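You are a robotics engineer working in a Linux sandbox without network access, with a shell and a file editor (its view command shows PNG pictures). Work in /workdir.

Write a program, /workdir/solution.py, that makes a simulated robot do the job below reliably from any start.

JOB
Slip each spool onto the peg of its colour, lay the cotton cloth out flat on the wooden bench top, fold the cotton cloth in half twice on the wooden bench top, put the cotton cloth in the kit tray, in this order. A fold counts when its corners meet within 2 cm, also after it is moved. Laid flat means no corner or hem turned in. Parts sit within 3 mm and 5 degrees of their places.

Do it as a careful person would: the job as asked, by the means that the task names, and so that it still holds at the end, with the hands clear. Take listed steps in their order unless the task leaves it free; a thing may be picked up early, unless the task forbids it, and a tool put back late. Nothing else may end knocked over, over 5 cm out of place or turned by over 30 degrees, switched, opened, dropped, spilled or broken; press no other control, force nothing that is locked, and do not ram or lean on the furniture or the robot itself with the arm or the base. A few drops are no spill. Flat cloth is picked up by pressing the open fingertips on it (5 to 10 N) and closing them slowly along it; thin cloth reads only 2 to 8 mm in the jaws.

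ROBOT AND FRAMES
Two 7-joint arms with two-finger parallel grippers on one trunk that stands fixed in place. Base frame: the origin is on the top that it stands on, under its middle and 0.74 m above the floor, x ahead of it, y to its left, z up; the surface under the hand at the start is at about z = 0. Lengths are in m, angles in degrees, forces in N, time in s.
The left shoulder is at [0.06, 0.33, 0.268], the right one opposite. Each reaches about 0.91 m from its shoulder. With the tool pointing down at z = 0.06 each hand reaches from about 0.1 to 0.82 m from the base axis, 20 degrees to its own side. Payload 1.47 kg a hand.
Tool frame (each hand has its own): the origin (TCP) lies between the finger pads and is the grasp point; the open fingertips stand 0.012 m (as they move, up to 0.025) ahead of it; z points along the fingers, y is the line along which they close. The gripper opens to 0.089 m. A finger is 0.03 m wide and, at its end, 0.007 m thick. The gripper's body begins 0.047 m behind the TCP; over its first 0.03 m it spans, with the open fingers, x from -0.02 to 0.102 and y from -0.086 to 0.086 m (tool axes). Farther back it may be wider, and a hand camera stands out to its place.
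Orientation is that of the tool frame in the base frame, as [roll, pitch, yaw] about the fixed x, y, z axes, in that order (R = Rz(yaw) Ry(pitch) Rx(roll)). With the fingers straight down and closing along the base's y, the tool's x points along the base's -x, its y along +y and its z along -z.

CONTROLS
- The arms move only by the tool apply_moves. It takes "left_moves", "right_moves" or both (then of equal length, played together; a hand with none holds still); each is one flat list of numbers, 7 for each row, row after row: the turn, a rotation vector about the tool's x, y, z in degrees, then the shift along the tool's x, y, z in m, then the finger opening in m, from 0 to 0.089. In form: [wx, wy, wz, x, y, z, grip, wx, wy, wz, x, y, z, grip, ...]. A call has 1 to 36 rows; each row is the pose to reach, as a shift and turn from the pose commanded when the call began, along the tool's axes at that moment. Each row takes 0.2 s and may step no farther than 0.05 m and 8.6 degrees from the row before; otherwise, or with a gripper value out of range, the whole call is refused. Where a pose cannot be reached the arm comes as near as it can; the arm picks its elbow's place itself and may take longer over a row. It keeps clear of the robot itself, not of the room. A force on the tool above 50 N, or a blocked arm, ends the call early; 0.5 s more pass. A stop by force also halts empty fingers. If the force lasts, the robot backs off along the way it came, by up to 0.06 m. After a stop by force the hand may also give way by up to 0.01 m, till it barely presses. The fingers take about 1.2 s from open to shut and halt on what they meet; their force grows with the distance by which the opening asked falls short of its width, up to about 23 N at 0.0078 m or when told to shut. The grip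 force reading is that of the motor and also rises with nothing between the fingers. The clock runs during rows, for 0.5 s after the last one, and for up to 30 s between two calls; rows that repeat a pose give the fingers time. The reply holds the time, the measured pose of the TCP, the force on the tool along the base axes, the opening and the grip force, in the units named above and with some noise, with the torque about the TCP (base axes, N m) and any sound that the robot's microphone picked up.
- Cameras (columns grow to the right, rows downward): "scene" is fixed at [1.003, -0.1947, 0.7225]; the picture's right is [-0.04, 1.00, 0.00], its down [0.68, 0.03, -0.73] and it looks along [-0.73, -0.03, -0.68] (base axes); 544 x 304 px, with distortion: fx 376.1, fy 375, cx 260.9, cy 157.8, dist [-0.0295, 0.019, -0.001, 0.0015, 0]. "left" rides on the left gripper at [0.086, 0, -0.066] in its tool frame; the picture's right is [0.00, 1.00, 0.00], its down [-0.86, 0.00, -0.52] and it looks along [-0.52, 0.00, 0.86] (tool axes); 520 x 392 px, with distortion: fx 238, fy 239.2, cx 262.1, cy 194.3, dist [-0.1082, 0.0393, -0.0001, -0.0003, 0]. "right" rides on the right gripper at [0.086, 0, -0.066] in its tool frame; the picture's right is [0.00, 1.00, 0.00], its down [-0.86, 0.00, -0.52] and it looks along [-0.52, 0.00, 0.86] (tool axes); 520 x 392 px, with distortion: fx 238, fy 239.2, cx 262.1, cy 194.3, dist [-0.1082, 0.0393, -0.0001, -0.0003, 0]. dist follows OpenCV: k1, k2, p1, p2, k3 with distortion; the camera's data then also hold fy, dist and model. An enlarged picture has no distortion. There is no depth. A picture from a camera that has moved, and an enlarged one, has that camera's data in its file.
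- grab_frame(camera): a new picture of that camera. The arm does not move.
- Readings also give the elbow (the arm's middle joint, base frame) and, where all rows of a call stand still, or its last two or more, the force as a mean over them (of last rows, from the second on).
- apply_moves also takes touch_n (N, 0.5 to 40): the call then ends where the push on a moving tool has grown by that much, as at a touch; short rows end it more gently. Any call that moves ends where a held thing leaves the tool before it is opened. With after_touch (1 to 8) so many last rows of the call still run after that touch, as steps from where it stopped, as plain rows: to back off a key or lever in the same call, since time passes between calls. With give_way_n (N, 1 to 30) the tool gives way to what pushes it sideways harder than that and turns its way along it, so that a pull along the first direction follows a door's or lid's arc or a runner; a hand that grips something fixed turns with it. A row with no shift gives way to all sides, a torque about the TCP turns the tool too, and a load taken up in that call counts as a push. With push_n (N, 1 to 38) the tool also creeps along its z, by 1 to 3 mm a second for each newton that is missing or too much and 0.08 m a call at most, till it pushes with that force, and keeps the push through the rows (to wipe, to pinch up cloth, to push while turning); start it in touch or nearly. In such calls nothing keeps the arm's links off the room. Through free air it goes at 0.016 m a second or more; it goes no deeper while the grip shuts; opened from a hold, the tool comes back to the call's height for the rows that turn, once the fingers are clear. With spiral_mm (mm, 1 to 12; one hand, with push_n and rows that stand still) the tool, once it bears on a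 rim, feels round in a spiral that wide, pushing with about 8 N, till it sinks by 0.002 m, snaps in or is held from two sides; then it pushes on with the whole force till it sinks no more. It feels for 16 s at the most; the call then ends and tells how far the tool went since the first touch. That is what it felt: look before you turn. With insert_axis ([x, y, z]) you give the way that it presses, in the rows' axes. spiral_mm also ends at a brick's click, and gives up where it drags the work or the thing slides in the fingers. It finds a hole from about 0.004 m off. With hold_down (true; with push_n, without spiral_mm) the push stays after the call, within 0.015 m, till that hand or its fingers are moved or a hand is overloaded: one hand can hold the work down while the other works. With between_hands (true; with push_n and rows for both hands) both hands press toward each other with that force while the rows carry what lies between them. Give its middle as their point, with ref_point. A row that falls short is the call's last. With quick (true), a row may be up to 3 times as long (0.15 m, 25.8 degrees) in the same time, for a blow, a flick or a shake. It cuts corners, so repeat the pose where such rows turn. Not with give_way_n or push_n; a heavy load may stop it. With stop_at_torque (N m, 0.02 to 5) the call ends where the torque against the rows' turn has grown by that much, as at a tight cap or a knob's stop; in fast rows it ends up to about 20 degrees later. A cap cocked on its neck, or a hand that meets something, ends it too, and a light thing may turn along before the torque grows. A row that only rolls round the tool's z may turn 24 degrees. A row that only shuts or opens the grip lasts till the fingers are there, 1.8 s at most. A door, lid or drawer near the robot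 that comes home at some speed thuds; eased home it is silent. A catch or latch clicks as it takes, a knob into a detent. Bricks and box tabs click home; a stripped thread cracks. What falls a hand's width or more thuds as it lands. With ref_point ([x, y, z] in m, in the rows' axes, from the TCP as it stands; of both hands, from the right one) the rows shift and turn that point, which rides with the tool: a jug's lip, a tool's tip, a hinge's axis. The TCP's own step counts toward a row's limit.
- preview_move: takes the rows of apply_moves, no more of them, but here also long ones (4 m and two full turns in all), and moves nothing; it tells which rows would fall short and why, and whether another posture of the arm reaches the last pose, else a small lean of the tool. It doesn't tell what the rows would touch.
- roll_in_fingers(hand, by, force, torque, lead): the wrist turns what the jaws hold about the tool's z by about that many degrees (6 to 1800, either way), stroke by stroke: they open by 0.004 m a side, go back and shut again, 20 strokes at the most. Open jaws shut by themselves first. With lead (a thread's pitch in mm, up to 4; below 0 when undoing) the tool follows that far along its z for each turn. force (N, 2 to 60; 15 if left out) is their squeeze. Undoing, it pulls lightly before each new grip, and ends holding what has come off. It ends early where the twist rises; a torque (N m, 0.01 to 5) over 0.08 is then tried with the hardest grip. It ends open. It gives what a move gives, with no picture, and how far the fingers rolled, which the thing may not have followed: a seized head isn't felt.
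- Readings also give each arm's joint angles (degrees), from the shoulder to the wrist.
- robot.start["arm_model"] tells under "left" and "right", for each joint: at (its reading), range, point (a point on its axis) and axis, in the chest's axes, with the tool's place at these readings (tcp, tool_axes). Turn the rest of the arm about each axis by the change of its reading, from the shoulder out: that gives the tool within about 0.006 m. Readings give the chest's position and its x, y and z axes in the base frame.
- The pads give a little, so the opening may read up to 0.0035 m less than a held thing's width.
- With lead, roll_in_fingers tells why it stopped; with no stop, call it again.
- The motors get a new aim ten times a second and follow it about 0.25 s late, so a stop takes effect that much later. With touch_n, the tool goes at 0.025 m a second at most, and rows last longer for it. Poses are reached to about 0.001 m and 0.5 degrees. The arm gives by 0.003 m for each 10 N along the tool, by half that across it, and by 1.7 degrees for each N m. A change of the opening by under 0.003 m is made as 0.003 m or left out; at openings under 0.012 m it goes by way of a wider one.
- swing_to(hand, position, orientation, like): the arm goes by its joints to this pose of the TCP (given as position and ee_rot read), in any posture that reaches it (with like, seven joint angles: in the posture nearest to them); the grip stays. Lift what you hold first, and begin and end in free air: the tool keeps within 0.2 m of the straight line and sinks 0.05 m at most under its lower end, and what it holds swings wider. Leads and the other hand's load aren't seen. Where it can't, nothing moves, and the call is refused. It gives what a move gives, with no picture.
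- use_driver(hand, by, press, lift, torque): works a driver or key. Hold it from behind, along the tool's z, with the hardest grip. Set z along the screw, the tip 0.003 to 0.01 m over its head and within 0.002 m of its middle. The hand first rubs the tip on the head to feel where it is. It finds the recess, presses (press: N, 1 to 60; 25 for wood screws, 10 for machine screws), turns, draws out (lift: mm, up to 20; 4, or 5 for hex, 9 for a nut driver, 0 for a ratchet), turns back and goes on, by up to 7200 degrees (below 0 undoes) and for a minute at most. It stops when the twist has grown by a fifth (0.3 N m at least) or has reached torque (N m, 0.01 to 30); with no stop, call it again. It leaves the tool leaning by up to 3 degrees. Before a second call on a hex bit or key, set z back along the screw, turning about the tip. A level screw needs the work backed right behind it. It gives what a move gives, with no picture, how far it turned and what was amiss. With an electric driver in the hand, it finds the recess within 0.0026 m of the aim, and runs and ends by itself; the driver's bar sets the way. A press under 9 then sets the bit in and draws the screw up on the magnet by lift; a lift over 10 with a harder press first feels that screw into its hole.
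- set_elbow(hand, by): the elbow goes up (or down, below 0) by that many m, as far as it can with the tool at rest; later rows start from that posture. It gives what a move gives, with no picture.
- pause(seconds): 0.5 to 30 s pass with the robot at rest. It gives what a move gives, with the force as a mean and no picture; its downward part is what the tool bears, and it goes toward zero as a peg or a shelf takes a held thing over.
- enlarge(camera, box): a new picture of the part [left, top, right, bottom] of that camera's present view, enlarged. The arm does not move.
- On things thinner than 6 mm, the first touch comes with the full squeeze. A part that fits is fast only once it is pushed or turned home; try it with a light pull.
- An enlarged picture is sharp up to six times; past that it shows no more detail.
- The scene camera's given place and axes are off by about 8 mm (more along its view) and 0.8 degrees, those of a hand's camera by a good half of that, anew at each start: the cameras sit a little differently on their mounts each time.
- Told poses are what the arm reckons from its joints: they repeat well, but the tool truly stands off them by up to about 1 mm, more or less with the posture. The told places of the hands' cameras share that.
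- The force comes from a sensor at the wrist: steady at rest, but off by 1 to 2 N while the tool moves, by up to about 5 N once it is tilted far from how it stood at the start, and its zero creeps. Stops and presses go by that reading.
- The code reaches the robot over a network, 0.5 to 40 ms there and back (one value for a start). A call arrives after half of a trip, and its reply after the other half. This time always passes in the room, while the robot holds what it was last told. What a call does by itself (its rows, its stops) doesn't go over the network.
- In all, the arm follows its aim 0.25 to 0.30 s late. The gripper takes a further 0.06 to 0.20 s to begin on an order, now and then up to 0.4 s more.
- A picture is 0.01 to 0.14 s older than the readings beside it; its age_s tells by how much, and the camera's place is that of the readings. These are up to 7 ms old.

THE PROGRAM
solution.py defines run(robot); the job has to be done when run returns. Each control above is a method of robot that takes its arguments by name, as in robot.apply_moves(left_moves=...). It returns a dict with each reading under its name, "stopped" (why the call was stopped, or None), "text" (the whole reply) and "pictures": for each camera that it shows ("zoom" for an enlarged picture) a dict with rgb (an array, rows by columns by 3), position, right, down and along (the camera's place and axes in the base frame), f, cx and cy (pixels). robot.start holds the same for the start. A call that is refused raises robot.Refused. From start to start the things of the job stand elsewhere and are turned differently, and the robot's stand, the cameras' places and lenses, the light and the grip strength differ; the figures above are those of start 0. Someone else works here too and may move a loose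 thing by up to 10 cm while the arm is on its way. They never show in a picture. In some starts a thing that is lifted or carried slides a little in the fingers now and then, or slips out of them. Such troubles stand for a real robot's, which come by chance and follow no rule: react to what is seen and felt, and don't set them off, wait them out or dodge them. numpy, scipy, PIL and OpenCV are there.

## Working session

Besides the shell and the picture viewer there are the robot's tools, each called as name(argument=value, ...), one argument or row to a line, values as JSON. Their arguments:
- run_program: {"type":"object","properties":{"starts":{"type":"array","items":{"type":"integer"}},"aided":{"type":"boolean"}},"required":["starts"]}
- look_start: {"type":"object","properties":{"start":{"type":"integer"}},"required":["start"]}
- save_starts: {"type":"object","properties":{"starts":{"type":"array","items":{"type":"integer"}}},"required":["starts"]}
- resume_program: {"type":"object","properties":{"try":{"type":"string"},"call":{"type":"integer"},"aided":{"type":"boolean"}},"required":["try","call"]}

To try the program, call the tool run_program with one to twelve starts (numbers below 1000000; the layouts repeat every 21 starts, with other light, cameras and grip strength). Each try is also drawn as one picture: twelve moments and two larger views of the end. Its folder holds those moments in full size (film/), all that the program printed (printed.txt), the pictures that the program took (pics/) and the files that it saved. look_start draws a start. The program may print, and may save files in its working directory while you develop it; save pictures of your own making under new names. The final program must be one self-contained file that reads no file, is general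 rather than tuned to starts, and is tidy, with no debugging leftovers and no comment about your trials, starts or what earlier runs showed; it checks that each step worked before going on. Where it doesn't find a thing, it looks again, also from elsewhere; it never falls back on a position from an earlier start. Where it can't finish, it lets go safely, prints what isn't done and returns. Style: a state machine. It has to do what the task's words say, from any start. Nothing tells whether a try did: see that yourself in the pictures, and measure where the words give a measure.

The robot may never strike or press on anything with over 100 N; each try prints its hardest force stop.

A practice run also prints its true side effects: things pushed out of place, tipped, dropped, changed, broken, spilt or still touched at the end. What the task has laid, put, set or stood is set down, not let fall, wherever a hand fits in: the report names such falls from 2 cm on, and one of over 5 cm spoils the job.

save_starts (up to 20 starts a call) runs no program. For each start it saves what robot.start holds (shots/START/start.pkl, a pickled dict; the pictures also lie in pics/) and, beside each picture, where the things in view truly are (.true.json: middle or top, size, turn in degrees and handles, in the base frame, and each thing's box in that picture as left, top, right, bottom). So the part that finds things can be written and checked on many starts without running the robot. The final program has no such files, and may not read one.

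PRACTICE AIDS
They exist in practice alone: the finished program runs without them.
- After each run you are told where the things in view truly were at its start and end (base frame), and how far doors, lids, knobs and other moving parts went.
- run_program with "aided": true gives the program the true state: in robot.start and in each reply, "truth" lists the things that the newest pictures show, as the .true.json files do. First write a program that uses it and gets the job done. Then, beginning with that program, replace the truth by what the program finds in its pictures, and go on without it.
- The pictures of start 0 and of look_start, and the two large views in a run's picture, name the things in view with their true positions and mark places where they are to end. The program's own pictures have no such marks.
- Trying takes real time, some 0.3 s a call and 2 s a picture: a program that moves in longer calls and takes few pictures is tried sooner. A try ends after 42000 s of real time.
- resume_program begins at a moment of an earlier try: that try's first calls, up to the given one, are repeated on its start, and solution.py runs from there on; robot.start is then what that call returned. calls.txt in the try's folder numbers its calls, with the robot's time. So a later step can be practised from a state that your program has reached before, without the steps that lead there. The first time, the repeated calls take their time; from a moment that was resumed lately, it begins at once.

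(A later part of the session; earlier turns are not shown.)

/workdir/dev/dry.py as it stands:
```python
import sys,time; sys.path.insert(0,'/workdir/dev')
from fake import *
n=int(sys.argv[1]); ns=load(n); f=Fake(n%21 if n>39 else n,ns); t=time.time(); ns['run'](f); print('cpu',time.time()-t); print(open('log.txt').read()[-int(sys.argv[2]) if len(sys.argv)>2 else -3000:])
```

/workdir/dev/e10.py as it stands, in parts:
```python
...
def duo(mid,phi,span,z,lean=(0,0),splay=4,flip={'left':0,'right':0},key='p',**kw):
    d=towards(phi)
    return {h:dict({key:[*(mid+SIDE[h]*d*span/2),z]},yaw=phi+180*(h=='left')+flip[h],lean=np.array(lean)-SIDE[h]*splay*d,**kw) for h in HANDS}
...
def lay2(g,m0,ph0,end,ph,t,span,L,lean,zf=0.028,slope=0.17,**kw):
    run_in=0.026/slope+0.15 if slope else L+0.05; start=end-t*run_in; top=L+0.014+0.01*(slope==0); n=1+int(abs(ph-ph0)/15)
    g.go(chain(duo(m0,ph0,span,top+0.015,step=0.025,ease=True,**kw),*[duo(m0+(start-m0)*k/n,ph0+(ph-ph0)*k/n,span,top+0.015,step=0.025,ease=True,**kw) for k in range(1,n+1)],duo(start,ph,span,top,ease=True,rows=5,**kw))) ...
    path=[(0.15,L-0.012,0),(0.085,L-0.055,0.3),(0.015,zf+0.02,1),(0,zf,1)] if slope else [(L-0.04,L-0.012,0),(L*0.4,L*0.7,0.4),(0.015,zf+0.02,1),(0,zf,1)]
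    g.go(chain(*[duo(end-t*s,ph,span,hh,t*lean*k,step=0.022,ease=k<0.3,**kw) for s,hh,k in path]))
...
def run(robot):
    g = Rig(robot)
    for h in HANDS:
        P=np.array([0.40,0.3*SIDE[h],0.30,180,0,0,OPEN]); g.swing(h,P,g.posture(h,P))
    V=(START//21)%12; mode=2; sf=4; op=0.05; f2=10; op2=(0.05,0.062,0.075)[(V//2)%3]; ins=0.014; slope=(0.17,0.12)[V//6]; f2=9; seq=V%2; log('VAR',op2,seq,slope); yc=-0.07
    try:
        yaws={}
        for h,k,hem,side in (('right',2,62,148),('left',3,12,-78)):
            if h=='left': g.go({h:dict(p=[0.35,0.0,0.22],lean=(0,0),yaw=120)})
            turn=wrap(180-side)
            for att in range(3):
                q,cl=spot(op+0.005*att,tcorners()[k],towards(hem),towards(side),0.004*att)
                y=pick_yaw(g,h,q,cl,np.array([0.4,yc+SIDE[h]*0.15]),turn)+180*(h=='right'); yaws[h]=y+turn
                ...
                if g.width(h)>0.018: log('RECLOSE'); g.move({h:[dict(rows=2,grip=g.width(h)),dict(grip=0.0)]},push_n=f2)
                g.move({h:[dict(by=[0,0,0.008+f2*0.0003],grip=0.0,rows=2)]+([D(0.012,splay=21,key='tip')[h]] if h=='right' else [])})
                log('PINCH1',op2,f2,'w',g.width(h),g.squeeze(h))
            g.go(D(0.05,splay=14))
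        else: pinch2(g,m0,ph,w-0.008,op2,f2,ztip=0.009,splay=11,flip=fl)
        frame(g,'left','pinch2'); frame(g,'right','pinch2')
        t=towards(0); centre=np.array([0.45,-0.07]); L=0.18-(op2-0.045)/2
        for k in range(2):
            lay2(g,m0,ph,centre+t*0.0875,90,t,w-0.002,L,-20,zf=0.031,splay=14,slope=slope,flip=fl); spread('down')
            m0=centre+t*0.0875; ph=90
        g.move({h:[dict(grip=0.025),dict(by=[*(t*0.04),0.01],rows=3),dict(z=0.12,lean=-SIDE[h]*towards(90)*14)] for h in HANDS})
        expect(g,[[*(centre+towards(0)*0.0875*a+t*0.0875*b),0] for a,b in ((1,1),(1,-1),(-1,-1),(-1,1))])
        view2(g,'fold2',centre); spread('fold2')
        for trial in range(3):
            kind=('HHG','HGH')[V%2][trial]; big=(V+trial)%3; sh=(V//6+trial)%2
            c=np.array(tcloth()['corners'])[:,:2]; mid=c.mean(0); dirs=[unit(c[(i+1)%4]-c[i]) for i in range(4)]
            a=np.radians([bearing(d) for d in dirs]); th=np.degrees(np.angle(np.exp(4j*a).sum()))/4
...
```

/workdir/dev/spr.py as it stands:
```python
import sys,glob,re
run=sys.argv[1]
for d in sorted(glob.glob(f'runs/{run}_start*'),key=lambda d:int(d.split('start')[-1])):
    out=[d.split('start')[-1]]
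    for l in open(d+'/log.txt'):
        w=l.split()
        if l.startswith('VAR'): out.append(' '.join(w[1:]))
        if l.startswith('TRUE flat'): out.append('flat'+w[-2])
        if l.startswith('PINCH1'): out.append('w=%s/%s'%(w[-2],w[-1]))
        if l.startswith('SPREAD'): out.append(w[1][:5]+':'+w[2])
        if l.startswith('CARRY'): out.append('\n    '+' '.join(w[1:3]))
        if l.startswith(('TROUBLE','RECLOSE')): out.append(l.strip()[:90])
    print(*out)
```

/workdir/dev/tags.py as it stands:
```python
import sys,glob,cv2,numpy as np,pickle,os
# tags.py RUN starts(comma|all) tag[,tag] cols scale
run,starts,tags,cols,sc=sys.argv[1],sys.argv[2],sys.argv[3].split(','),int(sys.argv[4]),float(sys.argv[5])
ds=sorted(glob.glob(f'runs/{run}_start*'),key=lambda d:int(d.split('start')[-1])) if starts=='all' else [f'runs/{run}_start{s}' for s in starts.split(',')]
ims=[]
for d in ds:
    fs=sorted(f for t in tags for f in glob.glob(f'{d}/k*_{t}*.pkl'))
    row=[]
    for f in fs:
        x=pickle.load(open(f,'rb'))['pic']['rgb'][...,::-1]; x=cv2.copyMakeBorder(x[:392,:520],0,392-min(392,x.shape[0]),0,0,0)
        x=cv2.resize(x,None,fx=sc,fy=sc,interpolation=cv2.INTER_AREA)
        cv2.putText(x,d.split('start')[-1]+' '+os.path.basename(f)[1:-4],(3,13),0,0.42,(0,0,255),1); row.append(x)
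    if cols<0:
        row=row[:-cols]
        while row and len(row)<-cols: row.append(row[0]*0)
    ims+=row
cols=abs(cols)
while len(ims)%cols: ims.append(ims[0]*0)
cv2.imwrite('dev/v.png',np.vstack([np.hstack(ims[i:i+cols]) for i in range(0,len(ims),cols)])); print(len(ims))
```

```bash
cd /workdir && cat dev/fake.py; python3 dev/dry.py 146 1500
```

```text
# kinematic stand-in for the robot, to catch planning errors offline
import pickle,numpy as np,json,glob,os,sys
from scipy.spatial.transform import Rotation
class Fake:
    class Refused(Exception): pass
    def __init__(s,n,ns):
        s.start=pickle.load(open(f'/workdir/shots/{n}/start.pkl','rb')); s.ns=ns
        s.start['truth']=json.load(open(f'/workdir/shots/{n}/pics/000_scene.true.json'))['things']
        s.r=dict(s.start); s.r['pictures']={}
        s.arm={h:ns['Arm'](h,s.start['arm_model'][h],np.array(s.start['chest position'])) for h in ('left','right')}
    def _set(s,h,p,R,q):
        s.r[h+'_position']=list(p); s.r[h+'_ee_rot']=list(Rotation.from_matrix(R).as_euler('xyz',degrees=True)); s.r[h+'_joint angles']=list(q)
    def swing_to(s,hand,position,orientation,like):
        s._set(hand,position,Rotation.from_euler('xyz',orientation,degrees=True).as_matrix(),like); s.r['time_s']+=3.5; return dict(s.r)
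    def apply_moves(s,left_moves=None,right_moves=None,**o):
        for h,m in (('left',left_moves),('right',right_moves)):
            if m is None: continue
            m=np.array(m).reshape(-1,7); p0=np.array(s.r[h+'_position']); R0=Rotation.from_euler('xyz',s.r[h+'_ee_rot'],degrees=True).as_matrix(); q=np.array(s.r[h+'_joint angles'])
            pp,Rp=p0,R0
            for row in m:
                p=p0+R0@row[3:6]; R=R0@Rotation.from_rotvec(row[:3],degrees=True).as_matrix()
                assert np.linalg.norm(p-pp)<=0.05 and s.ns['turn_between'](R,Rp)<=8.6,('row too long',np.linalg.norm(p-pp),s.ns['turn_between'](R,Rp))
                q2=s.arm[h].inverse(q,p,R,30); q=q if q2 is None else q2; pp,Rp=p,R
            s._set(h,p,R,q); s.r[h+'_width']=max(m[-1,6],0.002); s.r[h+'_gripper_force']=22 if m[-1,6]==0 else 0
        s.r['time_s']=round(s.r['time_s']+0.5+0.2*(len(left_moves or right_moves)//7),1); return dict(s.r)
    def set_elbow(s,hand,by):
        p=np.array(s.r[hand+'_position']); R=Rotation.from_euler('xyz',s.r[hand+'_ee_rot'],degrees=True).as_matrix(); q=np.array(s.r[hand+'_joint angles'])
        for _ in range(60):
            q2=q.copy(); q2[2]*=0.8; q2=s.arm[hand].inverse(q2,p,R,30); q=q if q2 is None else q2
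        s._set(hand,p,R,q); s.r['time_s']+=2; return dict(s.r)
    def pause(s,seconds): return dict(s.r)
    def grab_frame(s,camera): return dict(stopped=None,pictures={camera:s.start['pictures'][camera]})
    def enlarge(s,camera,box): return dict(stopped=None,pictures={'zoom':s.start['pictures'][camera]})
def load(n,path='/workdir/solution.py'):
    os.makedirs(f'/tmp/start{n}',exist_ok=True); os.chdir(f'/tmp/start{n}')
    ns={}; exec(compile(open(path).read(),path,'exec'),ns); return ns
cpu 0.7463281154632568
3]  
TRUE fold1 call 50 378,105,0 378,-245,0 378,-245,0 378,105,0 0.9 0.084
  [51] t=131.2 r p=[0.43, -0.24, 0.25] o=[180, 0, 0] F=[0.0, 0.0, 0.0] w=0.06 gf=0 j=[22, -18, -8, 131, -3, 66, 16]  
SPREAD fold1 0
  [52] t=132.9 l p=[0.464, 0.1, 0.2] o=[-180, -4, 0] F=[0.0, 0.0, 0.0] w=0.05 gf=0 j=[15, 3, 14, 117, 1, 63, 28]  
  [52] t=132.9 r p=[0.464, -0.24, 0.2] o=[180, 4, 0] F=[0.0, 0.0, 0.0] w=0.05 gf=0 j=[22, -12, -9, 135, -3, 53, 15]  
  [53] t=135.0 l p=[0.5369, -0.07, 0.0338] o=[-180, -11, 0] F=[0.0, 0.0, 0.0] w=0.05 gf=0 j=[28, 51, 15, 75, -5, 64, 41]  
  [53] t=135.0 r p=[0.3911, -0.07, 0.0338] o=[180, 11, 0] F=[0.0, 0.0, 0.0] w=0.05 gf=0 j=[28, 10, 10, 145, -28, 18, 63]  
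  [54] t=136.9 l p=[0.5369, -0.07, 0.0338] o=[-180, -11, 0] F=[0.0, 0.0, 0.0] w=0.002 gf=22 j=[28, 51, 15, 75, -5, 64, 41] push_n=9 
  [54] t=136.9 r p=[0.3911, -0.07, 0.0338] o=[180, 11, 0] F=[0.0, 0.0, 0.0] w=0.002 gf=22 j=[28, 10, 10, 145, -28, 18, 63] push_n=9 
  [55] t=137.8 l p=[0.5369, -0.07, 0.0485] o=[-180, -11, 0] F=[0.0, 0.0, 0.0] w=0.002 gf=22 j=[28, 49, 15, 74, -5, 66, 41]  
  [55] t=137.8 r p=[0.3911, -0.07, 0.0485] o=[180, 11, 0] F=[0.0, 0.0, 0.0] w=0.002 gf=22 j=[27, 7, 11, 146, -24, 20, 60]  
PINCH1 0.05 9 w 0.002 22
PINCH1 0.05 9 w 0.002 22
WHY ('gap', np.float64(-0.0), 'arms', np.float64(-0.0), [23, 20], 'wall', [np.float64(0.165), np.float64(0.13)], [[0.46, -0.04, 0.2], [0.33, -0.1, 0.2]])
TROUBLE no safe path   File "/workdir/solution.py", line 547, in run
real 0.7482202053070068
```

```bash
cd /workdir && sed -i 's/lay2(g,m0,ph,centre+t\*0.0875,90,t,w-0.002,L,-20,zf=0.031,splay=14,slope=slope,flip=fl)/lay2(g,m0,ph,centre+t*0.0875,90,t,w-0.002,L,-20,zf=0.031,splay=14+2*(V>5),slope=slope,flip=fl)/' dev/e10.py && cat src/a_arms.py dev/hooks.py dev/e10.py > solution.py && for s in 146 167 188 251; do python3 dev/dry.py $s 400 | grep -E "WHY|TROUBLE|real"; done
```

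```text
WHY ('gap', np.float64(-0.003), 'arms', np.float64(-0.003), [23, 20], 'wall', [np.float64(0.165), np.float64(0.132)], [[0.44, -0.04, 0.2], [0.32, -0.1, 0.2]])
TROUBLE no safe path   File "/workdir/solution.py", line 547, in run
real 1.0802624225616455
WHY ('gap', np.float64(-0.003), 'arms', np.float64(-0.003), [23, 20], 'wall', [np.float64(0.165), np.float64(0.142)], [[0.44, -0.04, 0.2], [0.32, -0.1, 0.2]])
TROUBLE no safe path   File "/workdir/solution.py", line 547, in run
real 1.013427495956421
WHY ('gap', np.float64(-0.003), 'arms', np.float64(-0.003), [23, 20], 'wall', [np.float64(0.165), np.float64(0.133)], [[0.44, -0.04, 0.2], [0.32, -0.1, 0.2]])
TROUBLE no safe path   File "/workdir/solution.py", line 547, in run
real 1.155179500579834
WHY ('gap', np.float64(-0.001), 'arms', np.float64(-0.001), [23, 20], 'wall', [np.float64(0.165), np.float64(0.141)], [[0.44, -0.04, 0.19], [0.32, -0.1, 0.19]])
TROUBLE no safe path   File "/workdir/solution.py", line 547, in run
real 0.815438985824585
```

```bash
cd /workdir && python3 - <<'E'
s=open('dev/e10.py').read()
s=s.replace("splay=14+2*(V>5)","splay=14")
s=s.replace("*[duo(m0+(start-m0)*k/n,ph0+(ph-ph0)*k/n,span,top+0.015,step=0.025,ease=True,**kw) for k in range(1,n+1)]","*[duo(m0+(start-m0)*(k/n)**2,ph0+(ph-ph0)*k/n,span,top+0.015,step=0.025,ease=True,**kw) for k in range(1,n+1)]")
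open('dev/e10.py','w').write(s)
E
cat src/a_arms.py dev/hooks.py dev/e10.py > solution.py && for s in 20 41 146 167 188 251; do python3 dev/dry.py $s 400 | grep -E "WHY|TROUBLE|real"; done
```

```text
real 1.4817490577697754
real 1.4839327335357666
WHY ('gap', np.float64(-0.006), 'arms', np.float64(-0.006), [22, 20], 'wall', [np.float64(0.165), np.float64(0.131)], [[0.43, -0.02, 0.2], [0.33, -0.12, 0.2]])
TROUBLE no safe path   File "/workdir/solution.py", line 547, in run
real 0.9849557876586914
WHY ('gap', np.float64(-0.006), 'arms', np.float64(-0.006), [22, 20], 'wall', [np.float64(0.165), np.float64(0.14)], [[0.43, -0.02, 0.2], [0.33, -0.12, 0.2]])
TROUBLE no safe path   File "/workdir/solution.py", line 547, in run
real 0.8345110416412354
WHY ('gap', np.float64(-0.006), 'arms', np.float64(-0.006), [22, 20], 'wall', [np.float64(0.165), np.float64(0.133)], [[0.43, -0.02, 0.2], [0.33, -0.12, 0.2]])
TROUBLE no safe path   File "/workdir/solution.py", line 547, in run
real 0.7742898464202881
WHY ('gap', np.float64(-0.005), 'arms', np.float64(-0.005), [22, 20], 'wall', [np.float64(0.165), np.float64(0.141)], [[0.43, -0.02, 0.19], [0.33, -0.12, 0.19]])
TROUBLE no safe path   File "/workdir/solution.py", line 547, in run
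real 0.9573686122894287
```

```bash
cd /workdir && sed -i 's/slope=(0.17,0.12)\[V\/\/6\]/slope=(0.17,0.26)[V\/\/6]/' dev/e10.py && cat src/a_arms.py dev/hooks.py dev/e10.py > solution.py && for s in 20 41 146 167 188 251; do python3 dev/dry.py $s 400 | grep -E "WHY|TROUBLE|real"; done
```

```text
real 1.4655444622039795
real 1.4040148258209229
real 1.353484869003296
real 1.367955207824707
real 1.3795208930969238
real 1.967451572418213
```

run_program(
  starts=[20,41,62,83,104,125,146,167,188,209,230,251],
  aided=true,
)

```text
start 20: the program ran to its end; ended at 240 s after 94 calls; force stops 0; side effects: none; picture: runs/015_start20/film.png
truly, at the start (base frame, m): twine spool middle [0.507, 0.232, 0.027], turned 170.0 degrees; twine spool middle [0.514, 0.332, 0.027], turned 170.0 degrees; twine spool middle [0.38, 0.264, 0.027], turned 170.0 degrees; twine spool middle [0.422, 0.358, 0.027], turned 170.0 degrees; cotton cloth middle [0.284, -0.3, 0.026], its own corners [[0.187, -0.368, 0.001], [0.284, -0.344, 0.02], [0.389, -0.386, 0.002], [0.233, -0.181, 0.001]], 28% lying open; wooden bench top top [0.218, 0.18, 0.0], turned 90.0 degrees; kit tray top [0.458, 0.3, 0.006], turned -10.0 degrees; kit tray middle [0.463, 0.331, 0.025], turned -10.0 degrees
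truly, at the end (base frame, m): twine spool middle [0.507, 0.232, 0.027], turned 170.0 degrees; twine spool middle [0.514, 0.332, 0.027], turned 170.0 degrees; twine spool middle [0.38, 0.264, 0.027], turned 170.0 degrees; twine spool middle [0.422, 0.358, 0.027], turned 170.0 degrees; cotton cloth middle [0.447, -0.078, 0.008], its own corners [[0.325, -0.209, 0.001], [0.382, -0.138, 0.003], [0.383, -0.086, 0.001], [0.413, 0.005, 0.001]], 36% lying open; wooden bench top top [0.218, 0.18, 0.0], turned 90.0 degrees; kit tray top [0.458, 0.3, 0.006], turned -10.0 degrees; kit tray middle [0.463, 0.331, 0.025], turned -10.0 degrees

start 41: the program ran to its end; ended at 123 s after 41 calls; force stops 0; side effects: kit cloth is still touched; picture: runs/015_start41/film.png
truly, at the start (base frame, m): twine spool middle [0.507, 0.232, 0.027], turned 170.0 degrees; twine spool middle [0.514, 0.332, 0.027], turned 170.0 degrees; twine spool middle [0.38, 0.264, 0.027], turned 170.0 degrees; twine spool middle [0.422, 0.358, 0.027], turned 170.0 degrees; cotton cloth middle [0.284, -0.3, 0.026], its own corners [[0.187, -0.368, 0.001], [0.284, -0.344, 0.02], [0.389, -0.386, 0.002], [0.233, -0.181, 0.001]], 28% lying open; wooden bench top top [0.218, 0.18, 0.0], turned 90.0 degrees; kit tray top [0.458, 0.3, 0.006], turned -10.0 degrees; kit tray middle [0.463, 0.331, 0.025], turned -10.0 degrees
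truly, at the end (base frame, m): twine spool middle [0.507, 0.232, 0.027], turned 170.0 degrees; twine spool middle [0.514, 0.332, 0.027], turned 170.0 degrees; twine spool middle [0.38, 0.264, 0.027], turned 170.0 degrees; twine spool middle [0.422, 0.358, 0.027], turned 170.0 degrees; cotton cloth middle [0.315, -0.054, 0.092], its own corners [[0.254, -0.148, 0.024], [0.308, -0.15, 0.025], [0.361, -0.01, 0.001], [0.287, -0.011, 0.001]], 10% lying open; wooden bench top top [0.218, 0.18, 0.0], turned 90.0 degrees; kit tray top [0.458, 0.3, 0.006], turned -10.0 degrees; kit tray middle [0.463, 0.331, 0.025], turned -10.0 degrees

start 62: the program ran to its end; ended at 248 s after 96 calls; force stops 1, the hardest at 53 N; side effects: none; picture: runs/015_start62/film.png
truly, at the start (base frame, m): twine spool middle [0.507, 0.232, 0.027], turned 170.0 degrees; twine spool middle [0.514, 0.332, 0.027], turned 170.0 degrees; twine spool middle [0.38, 0.264, 0.027], turned 170.0 degrees; twine spool middle [0.422, 0.358, 0.027], turned 170.0 degrees; cotton cloth middle [0.284, -0.3, 0.026], its own corners [[0.187, -0.368, 0.001], [0.284, -0.344, 0.02], [0.389, -0.386, 0.002], [0.233, -0.181, 0.001]], 28% lying open; wooden bench top top [0.218, 0.18, 0.0], turned 90.0 degrees; kit tray top [0.458, 0.3, 0.006], turned -10.0 degrees; kit tray middle [0.463, 0.331, 0.025], turned -10.0 degrees
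truly, at the end (base frame, m): twine spool middle [0.507, 0.232, 0.027], turned 170.0 degrees; twine spool middle [0.514, 0.332, 0.027], turned 170.0 degrees; twine spool middle [0.38, 0.264, 0.027], turned 170.0 degrees; twine spool middle [0.422, 0.358, 0.027], turned 170.0 degrees; cotton cloth middle [0.454, -0.113, 0.006], its own corners [[0.378, -0.189, 0.006], [0.403, -0.192, 0.001], [0.393, -0.224, 0.001], [0.379, -0.187, 0.005]], 27% lying open; wooden bench top top [0.218, 0.18, 0.0], turned 90.0 degrees; kit tray top [0.458, 0.3, 0.006], turned -10.0 degrees; kit tray middle [0.463, 0.331, 0.025], turned -10.0 degrees

start 83: the program ran to its end; ended at 257 s after 98 calls; force stops 0; side effects: none; picture: runs/015_start83/film.png
truly, at the start (base frame, m): twine spool middle [0.507, 0.232, 0.027], turned 170.0 degrees; twine spool middle [0.514, 0.332, 0.027], turned 170.0 degrees; twine spool middle [0.38, 0.264, 0.027], turned 170.0 degrees; twine spool middle [0.422, 0.358, 0.027], turned 170.0 degrees; cotton cloth middle [0.284, -0.3, 0.026], its own corners [[0.187, -0.368, 0.001], [0.284, -0.344, 0.02], [0.389, -0.386, 0.002], [0.233, -0.181, 0.001]], 28% lying open; wooden bench top top [0.218, 0.18, 0.0], turned 90.0 degrees; kit tray top [0.458, 0.3, 0.006], turned -10.0 degrees; kit tray middle [0.463, 0.331, 0.025], turned -10.0 degrees
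truly, at the end (base frame, m): twine spool middle [0.507, 0.232, 0.027], turned 170.0 degrees; twine spool middle [0.514, 0.332, 0.027], turned 170.0 degrees; twine spool middle [0.38, 0.264, 0.027], turned 170.0 degrees; twine spool middle [0.422, 0.358, 0.027], turned 170.0 degrees; cotton cloth middle [0.445, -0.067, 0.008], its own corners [[0.328, -0.189, 0.006], [0.385, -0.154, 0.001], [0.372, -0.043, 0.001], [0.457, -0.034, 0.002]], 34% lying open; wooden bench top top [0.218, 0.18, 0.0], turned 90.0 degrees; kit tray top [0.458, 0.3, 0.006], turned -10.0 degrees; kit tray middle [0.463, 0.331, 0.025], turned -10.0 degrees

start 104: the program ran to its end; ended at 239 s after 89 calls; force stops 0; side effects: none; picture: runs/015_start104/film.png
truly, at the start (base frame, m): twine spool middle [0.507, 0.232, 0.027], turned 170.0 degrees; twine spool middle [0.514, 0.332, 0.027], turned 170.0 degrees; twine spool middle [0.38, 0.264, 0.027], turned 170.0 degrees; twine spool middle [0.422, 0.358, 0.027], turned 170.0 degrees; cotton cloth middle [0.284, -0.3, 0.026], its own corners [[0.187, -0.368, 0.001], [0.284, -0.344, 0.02], [0.389, -0.386, 0.002], [0.233, -0.181, 0.001]], 28% lying open; wooden bench top top [0.218, 0.18, 0.0], turned 90.0 degrees; kit tray top [0.458, 0.3, 0.006], turned -10.0 degrees; kit tray middle [0.463, 0.331, 0.025], turned -10.0 degrees
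truly, at the end (base frame, m): twine spool middle [0.507, 0.232, 0.027], turned 170.0 degrees; twine spool middle [0.514, 0.332, 0.027], turned 170.0 degrees; twine spool middle [0.38, 0.264, 0.027], turned 170.0 degrees; twine spool middle [0.422, 0.358, 0.027], turned 170.0 degrees; cotton cloth middle [0.433, -0.103, 0.006], its own corners [[0.346, -0.21, 0.001], [0.42, -0.14, 0.001], [0.349, -0.171, 0.001], [0.352, -0.208, 0.001]], 27% lying open; wooden bench top top [0.218, 0.18, 0.0], turned 90.0 degrees; kit tray top [0.458, 0.3, 0.006], turned -10.0 degrees; kit tray middle [0.463, 0.331, 0.025], turned -10.0 degrees

start 125: the program ran to its end; ended at 124 s after 41 calls; force stops 0; side effects: kit cloth is still touched; picture: runs/015_start125/film.png
truly, at the start (base frame, m): twine spool middle [0.507, 0.232, 0.027], turned 170.0 degrees; twine spool middle [0.514, 0.332, 0.027], turned 170.0 degrees; twine spool middle [0.38, 0.264, 0.027], turned 170.0 degrees; twine spool middle [0.422, 0.358, 0.027], turned 170.0 degrees; cotton cloth middle [0.284, -0.3, 0.026], its own corners [[0.187, -0.368, 0.001], [0.284, -0.344, 0.02], [0.389, -0.386, 0.002], [0.233, -0.181, 0.001]], 28% lying open; wooden bench top top [0.218, 0.18, 0.0], turned 90.0 degrees; kit tray top [0.458, 0.3, 0.006], turned -10.0 degrees; kit tray middle [0.463, 0.331, 0.025], turned -10.0 degrees
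truly, at the end (base frame, m): twine spool middle [0.507, 0.232, 0.027], turned 170.0 degrees; twine spool middle [0.514, 0.332, 0.027], turned 170.0 degrees; twine spool middle [0.38, 0.264, 0.027], turned 170.0 degrees; twine spool middle [0.422, 0.358, 0.027], turned 170.0 degrees; cotton cloth middle [0.292, -0.074, 0.11], its own corners [[0.256, -0.148, 0.029], [0.298, -0.154, 0.031], [0.31, -0.131, 0.001], [0.265, -0.143, 0.025]], 7% lying open; wooden bench top top [0.218, 0.18, 0.0], turned 90.0 degrees; kit tray top [0.458, 0.3, 0.006], turned -10.0 degrees; kit tray middle [0.463, 0.331, 0.025], turned -10.0 degrees

start 146: the program ran to its end; ended at 235 s after 94 calls; force stops 0; side effects: none; picture: runs/015_start146/film.png
truly, at the start (base frame, m): twine spool middle [0.507, 0.232, 0.027], turned 170.0 degrees; twine spool middle [0.514, 0.332, 0.027], turned 170.0 degrees; twine spool middle [0.38, 0.264, 0.027], turned 170.0 degrees; twine spool middle [0.422, 0.358, 0.027], turned 170.0 degrees; cotton cloth middle [0.284, -0.3, 0.026], its own corners [[0.187, -0.368, 0.001], [0.284, -0.344, 0.02], [0.389, -0.386, 0.002], [0.233, -0.181, 0.001]], 28% lying open; wooden bench top top [0.218, 0.18, 0.0], turned 90.0 degrees; kit tray top [0.458, 0.3, 0.006], turned -10.0 degrees; kit tray middle [0.463, 0.331, 0.025], turned -10.0 degrees
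truly, at the end (base frame, m): twine spool middle [0.507, 0.232, 0.027], turned 170.0 degrees; twine spool middle [0.514, 0.332, 0.027], turned 170.0 degrees; twine spool middle [0.38, 0.264, 0.027], turned 170.0 degrees; twine spool middle [0.422, 0.358, 0.027], turned 170.0 degrees; cotton cloth middle [0.438, -0.096, 0.012], its own corners [[0.484, -0.19, 0.01], [0.363, -0.07, 0.001], [0.415, -0.161, 0.016], [0.293, -0.023, 0.006]], 27% lying open; wooden bench top top [0.218, 0.18, 0.0], turned 90.0 degrees; kit tray top [0.458, 0.3, 0.006], turned -10.0 degrees; kit tray middle [0.463, 0.331, 0.025], turned -10.0 degrees

start 167: the program ran to its end; ended at 124 s after 41 calls; force stops 0; side effects: kit cloth is still touched; picture: runs/015_start167/film.png
truly, at the start (base frame, m): twine spool middle [0.507, 0.232, 0.027], turned 170.0 degrees; twine spool middle [0.514, 0.332, 0.027], turned 170.0 degrees; twine spool middle [0.38, 0.264, 0.027], turned 170.0 degrees; twine spool middle [0.422, 0.358, 0.027], turned 170.0 degrees; cotton cloth middle [0.284, -0.3, 0.026], its own corners [[0.187, -0.368, 0.001], [0.284, -0.344, 0.02], [0.389, -0.386, 0.002], [0.233, -0.181, 0.001]], 28% lying open; wooden bench top top [0.218, 0.18, 0.0], turned 90.0 degrees; kit tray top [0.458, 0.3, 0.006], turned -10.0 degrees; kit tray middle [0.463, 0.331, 0.025], turned -10.0 degrees
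truly, at the end (base frame, m): twine spool middle [0.507, 0.232, 0.027], turned 170.0 degrees; twine spool middle [0.514, 0.332, 0.027], turned 170.0 degrees; twine spool middle [0.38, 0.264, 0.027], turned 170.0 degrees; twine spool middle [0.422, 0.358, 0.027], turned 170.0 degrees; cotton cloth middle [0.376, -0.066, 0.098], its own corners [[0.307, -0.132, 0.026], [0.344, -0.145, 0.027], [0.434, -0.078, 0.002], [0.35, -0.065, 0.001]], 11% lying open; wooden bench top top [0.218, 0.18, 0.0], turned 90.0 degrees; kit tray top [0.458, 0.3, 0.006], turned -10.0 degrees; kit tray middle [0.463, 0.331, 0.025], turned -10.0 degrees

start 188: the program ran to its end; ended at 306 s after 114 calls; force stops 1, the hardest at 62 N; side effects: none; picture: runs/015_start188/film.png
truly, at the start (base frame, m): twine spool middle [0.507, 0.232, 0.027], turned 170.0 degrees; twine spool middle [0.514, 0.332, 0.027], turned 170.0 degrees; twine spool middle [0.38, 0.264, 0.027], turned 170.0 degrees; twine spool middle [0.422, 0.358, 0.027], turned 170.0 degrees; cotton cloth middle [0.284, -0.3, 0.026], its own corners [[0.187, -0.368, 0.001], [0.284, -0.344, 0.02], [0.389, -0.386, 0.002], [0.233, -0.181, 0.001]], 28% lying open; wooden bench top top [0.218, 0.18, 0.0], turned 90.0 degrees; kit tray top [0.458, 0.3, 0.006], turned -10.0 degrees; kit tray middle [0.463, 0.331, 0.025], turned -10.0 degrees
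truly, at the end (base frame, m): twine spool middle [0.507, 0.232, 0.027], turned 170.0 degrees; twine spool middle [0.514, 0.332, 0.027], turned 170.0 degrees; twine spool middle [0.38, 0.264, 0.027], turned 170.0 degrees; twine spool middle [0.422, 0.358, 0.027], turned 170.0 degrees; cotton cloth middle [0.46, -0.094, 0.014], its own corners [[0.52, -0.073, 0.024], [0.351, -0.146, 0.006], [0.351, -0.141, 0.003], [0.401, -0.043, 0.008]], 22% lying open; wooden bench top top [0.218, 0.18, 0.0], turned 90.0 degrees; kit tray top [0.458, 0.3, 0.006], turned -10.0 degrees; kit tray middle [0.463, 0.331, 0.025], turned -10.0 degrees

start 209: the program ran to its end; ended at 117 s after 41 calls; force stops 0; side effects: kit cloth is still touched; picture: runs/015_start209/film.png
truly, at the start (base frame, m): twine spool middle [0.507, 0.232, 0.027], turned 170.0 degrees; twine spool middle [0.514, 0.332, 0.027], turned 170.0 degrees; twine spool middle [0.38, 0.264, 0.027], turned 170.0 degrees; twine spool middle [0.422, 0.358, 0.027], turned 170.0 degrees; cotton cloth middle [0.284, -0.3, 0.026], its own corners [[0.187, -0.368, 0.001], [0.284, -0.344, 0.02], [0.389, -0.386, 0.002], [0.233, -0.181, 0.001]], 28% lying open; wooden bench top top [0.218, 0.18, 0.0], turned 90.0 degrees; kit tray top [0.458, 0.3, 0.006], turned -10.0 degrees; kit tray middle [0.463, 0.331, 0.025], turned -10.0 degrees
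truly, at the end (base frame, m): twine spool middle [0.507, 0.232, 0.027], turned 170.0 degrees; twine spool middle [0.514, 0.332, 0.027], turned 170.0 degrees; twine spool middle [0.38, 0.264, 0.027], turned 170.0 degrees; twine spool middle [0.422, 0.358, 0.027], turned 170.0 degrees; cotton cloth middle [0.355, -0.064, 0.101], its own corners [[0.309, -0.146, 0.023], [0.363, -0.137, 0.022], [0.375, -0.088, 0.001], [0.302, -0.086, 0.001]], 9% lying open; wooden bench top top [0.218, 0.18, 0.0], turned 90.0 degrees; kit tray top [0.458, 0.3, 0.006], turned -10.0 degrees; kit tray middle [0.463, 0.331, 0.025], turned -10.0 degrees

start 230: the program ran to its end; ended at 230 s after 94 calls; force stops 0; side effects: none; picture: runs/015_start230/film.png
truly, at the start (base frame, m): twine spool middle [0.507, 0.232, 0.027], turned 170.0 degrees; twine spool middle [0.514, 0.332, 0.027], turned 170.0 degrees; twine spool middle [0.38, 0.264, 0.027], turned 170.0 degrees; twine spool middle [0.422, 0.358, 0.027], turned 170.0 degrees; cotton cloth middle [0.284, -0.3, 0.026], its own corners [[0.187, -0.368, 0.001], [0.284, -0.344, 0.02], [0.389, -0.386, 0.002], [0.233, -0.181, 0.001]], 28% lying open; wooden bench top top [0.218, 0.18, 0.0], turned 90.0 degrees; kit tray top [0.458, 0.3, 0.006], turned -10.0 degrees; kit tray middle [0.463, 0.331, 0.025], turned -10.0 degrees
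truly, at the end (base frame, m): twine spool middle [0.507, 0.232, 0.027], turned 170.0 degrees; twine spool middle [0.514, 0.332, 0.027], turned 170.0 degrees; twine spool middle [0.38, 0.264, 0.027], turned 170.0 degrees; twine spool middle [0.422, 0.358, 0.027], turned 170.0 degrees; cotton cloth middle [0.42, -0.087, 0.011], its own corners [[0.31, -0.155, 0.001], [0.393, -0.207, 0.001], [0.323, -0.075, 0.001], [0.312, -0.069, 0.001]], 29% lying open; wooden bench top top [0.218, 0.18, 0.0], turned 90.0 degrees; kit tray top [0.458, 0.3, 0.006], turned -10.0 degrees; kit tray middle [0.463, 0.331, 0.025], turned -10.0 degrees

start 251: the program ran to its end; ended at 124 s after 41 calls; force stops 0; side effects: kit cloth is still touched; picture: runs/015_start251/film.png
truly, at the start (base frame, m): twine spool middle [0.507, 0.232, 0.027], turned 170.0 degrees; twine spool middle [0.514, 0.332, 0.027], turned 170.0 degrees; twine spool middle [0.38, 0.264, 0.027], turned 170.0 degrees; twine spool middle [0.422, 0.358, 0.027], turned 170.0 degrees; cotton cloth middle [0.284, -0.3, 0.026], its own corners [[0.187, -0.368, 0.001], [0.284, -0.344, 0.02], [0.389, -0.386, 0.002], [0.233, -0.181, 0.001]], 28% lying open; kit tray top [0.458, 0.3, 0.006], turned -10.0 degrees; kit tray middle [0.463, 0.331, 0.025], turned -10.0 degrees
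truly, at the end (base frame, m): twine spool middle [0.507, 0.232, 0.027], turned 170.0 degrees; twine spool middle [0.514, 0.332, 0.027], turned 170.0 degrees; twine spool middle [0.38, 0.264, 0.027], turned 170.0 degrees; twine spool middle [0.422, 0.358, 0.027], turned 170.0 degrees; cotton cloth middle [0.328, -0.072, 0.118], its own corners [[0.296, -0.14, 0.027], [0.34, -0.139, 0.032], [0.32, -0.118, 0.014], [0.315, -0.116, 0.009]], 8% lying open; wooden bench top top [0.218, 0.18, 0.0], turned 90.0 degrees; kit tray top [0.458, 0.3, 0.006], turned -10.0 degrees; kit tray middle [0.463, 0.331, 0.025], turned -10.0 degrees
```

```bash
cd /workdir && python3 dev/spr.py 015; tail -12 runs/015_start41/log.txt | cut -c1-260
```

```text
20 0.05 0 0.17 flat0.99 fold1:17 w=0.0048/3.9 w=0.0024/7.2 down:159 down:160 fold2:160 
    H0 0.045 w=0.0024/27.8 w=0.002/27.5 down:137 carri:126 
    H1 0.06 w=0.0128/27.8 w=0.002/27.3 down:224 carri:234 
    G0 0.075 w=0.0104/24.5 w=0.0024/4.2 down:230 carri:231
41 0.05 1 0.17 flat0.98 fold1:15 w=0.0024/4.5 w=0.0024/8.1 TROUBLE stopped in row 22 (right hand): the arm was blocked (forearm on something outside)
62 0.062 0 0.17 flat1.0 fold1:16 w=0.0027/27.6 w=0.0041/4.9 down:52 down:50 fold2:50 
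    H0 0.075 RECLOSE w=0.0044/27.7 w=0.0032/3.8 down:131 carri:152 
    H1 0.045 w=0.0036/28.3 w=0.002/28.1 down:156 carri:160 
    G0 0.06 w=0.0027/27.9 w=0.0056/20.0 down:40 carri:40
83 0.062 1 0.17 flat0.99 fold1:15 w=0.0023/4.6 w=0.0023/4.7 down:130 down:154 fold2:153 
    H0 0.045 w=0.0028/3.4 w=0.0/20.0 down:134 carri:135 
    G1 0.06 w=0.0037/26.8 w=0.0023/11.0 down:161 carri:162 
    H0 0.075 w=0.0023/10.0 w=0.0023/8.1 down:183 carri:202
104 0.075 0 0.17 flat0.99 fold1:17 w=0.0046/28.3 w=0.0032/8.6 down:23 down:22 fold2:23 
    H0 0.06 w=0.0046/28.0 w=0.0049/4.4 down:194 carri:209 
    H1 0.075 w=0.0066/11.5 w=0.0038/28.1 down:204 carri:228 
    G0 0.045 w=0.0028/27.8 w=0.0028/28.1 down:103 carri:102
125 0.075 1 0.17 flat0.98 fold1:16 w=0.0029/28.2 w=0.012/27.0 TROUBLE stopped in row 21 (right hand): the arm was blocked (forearm on something outside)
146 0.05 0 0.26 flat0.98 fold1:17 w=0.002/27.5 w=0.0025/3.0 down:249 down:262 fold2:262 
    H1 0.045 w=0.0027/27.5 w=0.0/19.6 down:271 carri:294 
    H0 0.06 w=0.0027/6.1 w=0.0015/27.9 down:255 carri:282 
    G1 0.075 w=0.0035/28.5 w=0.0027/28.0 down:252 carri:254
167 0.05 1 0.26 flat1.0 fold1:15 w=0.0024/4.7 w=0.0031/5.7 TROUBLE stopped in row 19 (right hand): the arm was blocked (forearm on something outside)
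188 0.062 0 0.26 flat0.92 fold1:7 w=0.0037/21.6 w=0.0025/4.9 down:107 down:117 fold2:118 
    H1 0.075 w=0.0139/20.5 w=0.0031/22.2 down:135 carri:138 
    H0 0.045 w=0.0015/21.8 w=0.0/18.2 down:171 carri:171 
    G1 0.06 w=0.004/21.4 w=0.004/3.6 down:167 carri:185
209 0.062 1 0.26 flat1.0 fold1:16 w=0.0023/6.1 w=0.0023/28.0 TROUBLE stopped in row 20 (right hand): the arm was blocked (forearm on something outside)
230 0.075 0 0.26 flat0.99 fold1:14 w=0.0064/16.9 w=0.0035/27.7 down:26 down:25 fold2:24 
    H1 0.06 w=0.0026/28.0 w=0.0051/19.7 down:92 carri:128 
    H0 0.075 w=0.0048/6.0 w=0.0035/27.4 down:90 carri:123 
    G1 0.045 w=0.0029/27.9 w=0.0019/10.8 down:163 carri:160
251 0.075 1 0.26 flat0.97 fold1:10 w=0.0033/5.7 w=0.0033/10.0 TROUBLE stopped in row 21 (right hand): the arm was blocked (forearm on something outside)
  [34] t=107.0 r p=[0.3897, -0.0757, 0.0348] o=[-180, 21, 0] F=[0.2, 0.2, 0.2] w=0.0024 gf=4.5 j=[40, 9, -4, 148, -60, 13, 93]  
PINCH1 0.05 9 w 0.0024 4.5
  [35] t=109.5 l p=[0.5437, -0.0741, 0.0321] o=[-180, 0, 0] F=[-0.2, -0.1, 0.3] w=0.05 gf=0.0 j=[40, 44, 0, 86, 0, 50, 40]  
  [36] t=116.3 l p=[0.546, -0.0765, 0.0245] o=[-180, 0, -1] F=[-0.8, -1.1, 8.8] w=0.0024 gf=8.0 j=[40, 46, 0, 85, 0, 49, 40] push_n=9 
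  [37] t=117.3 l p=[0.5436, -0.0737, 0.0276] o=[-180, 0, 0] F=[0.2, 0.0, -0.6] w=0.0024 gf=8.1 j=[40, 45, 0, 86, 0, 50, 40]  
PINCH1 0.05 9 w 0.0024 8.1
  [38] t=118.3 l p=[0.5456, -0.0737, 0.0506] o=[-180, -14, 0] F=[0.1, -0.2, -0.3] w=0.0024 gf=8.4 j=[34, 53, 4, 65, 6, 73, 35]  
  [38] t=118.3 r p=[0.3995, -0.0751, 0.0501] o=[-180, 14, 0] F=[0.2, 0.1, 0.1] w=0.0024 gf=5.5 j=[33, 7, 4, 146, -30, 18, 65]  
  [41] t=123.2 l p=[0.3286, -0.0032, 0.2048] o=[-106, -4, -13] F=[-0.4, -0.1, -0.5] w=0.0019 gf=7.7 j=[41, -11, 5, 135, 17, 50, 109]  STOP row 22 (right hand): the arm was blocked (forearm on something outside); the co
  [41] t=123.2 r p=[0.2919, -0.1396, 0.2052] o=[-106, -9, 5] F=[0.2, 0.0, -0.2] w=0.0024 gf=4.7 j=[53, -30, -19, 147, 0, 66, -36]  STOP row 22 (right hand): the arm was blocked (forearm on something outside); the co
TROUBLE stopped in row 22 (right hand): the arm was blocked (forearm on something outside); the commanded pose is now the measured one   File "solution.py", line 547, in run
real 1059.8016707897186
```

```bash
cd /workdir && python3 dev/tags.py 015 20,62,83,104,146,188,230 fold1,fold2,fold3,fold4,fold5 -5 0.45; ls runs/015_start20 | head -40
```

```text
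35
calls.txt
film
film.png
k029_fold1_zright.pkl
k035_pinch2_lleft.pkl
k036_pinch2_rright.pkl
k046_fold2_zright.pkl
k055_pinch3H_rright.pkl
k062_fold3H_zright.pkl
k071_pinch4H_rright.pkl
k078_fold4H_zright.pkl
k086_pinch5G_rright.pkl
k093_fold5G_zright.pkl
log.txt
pics
printed.txt
solution.py
```

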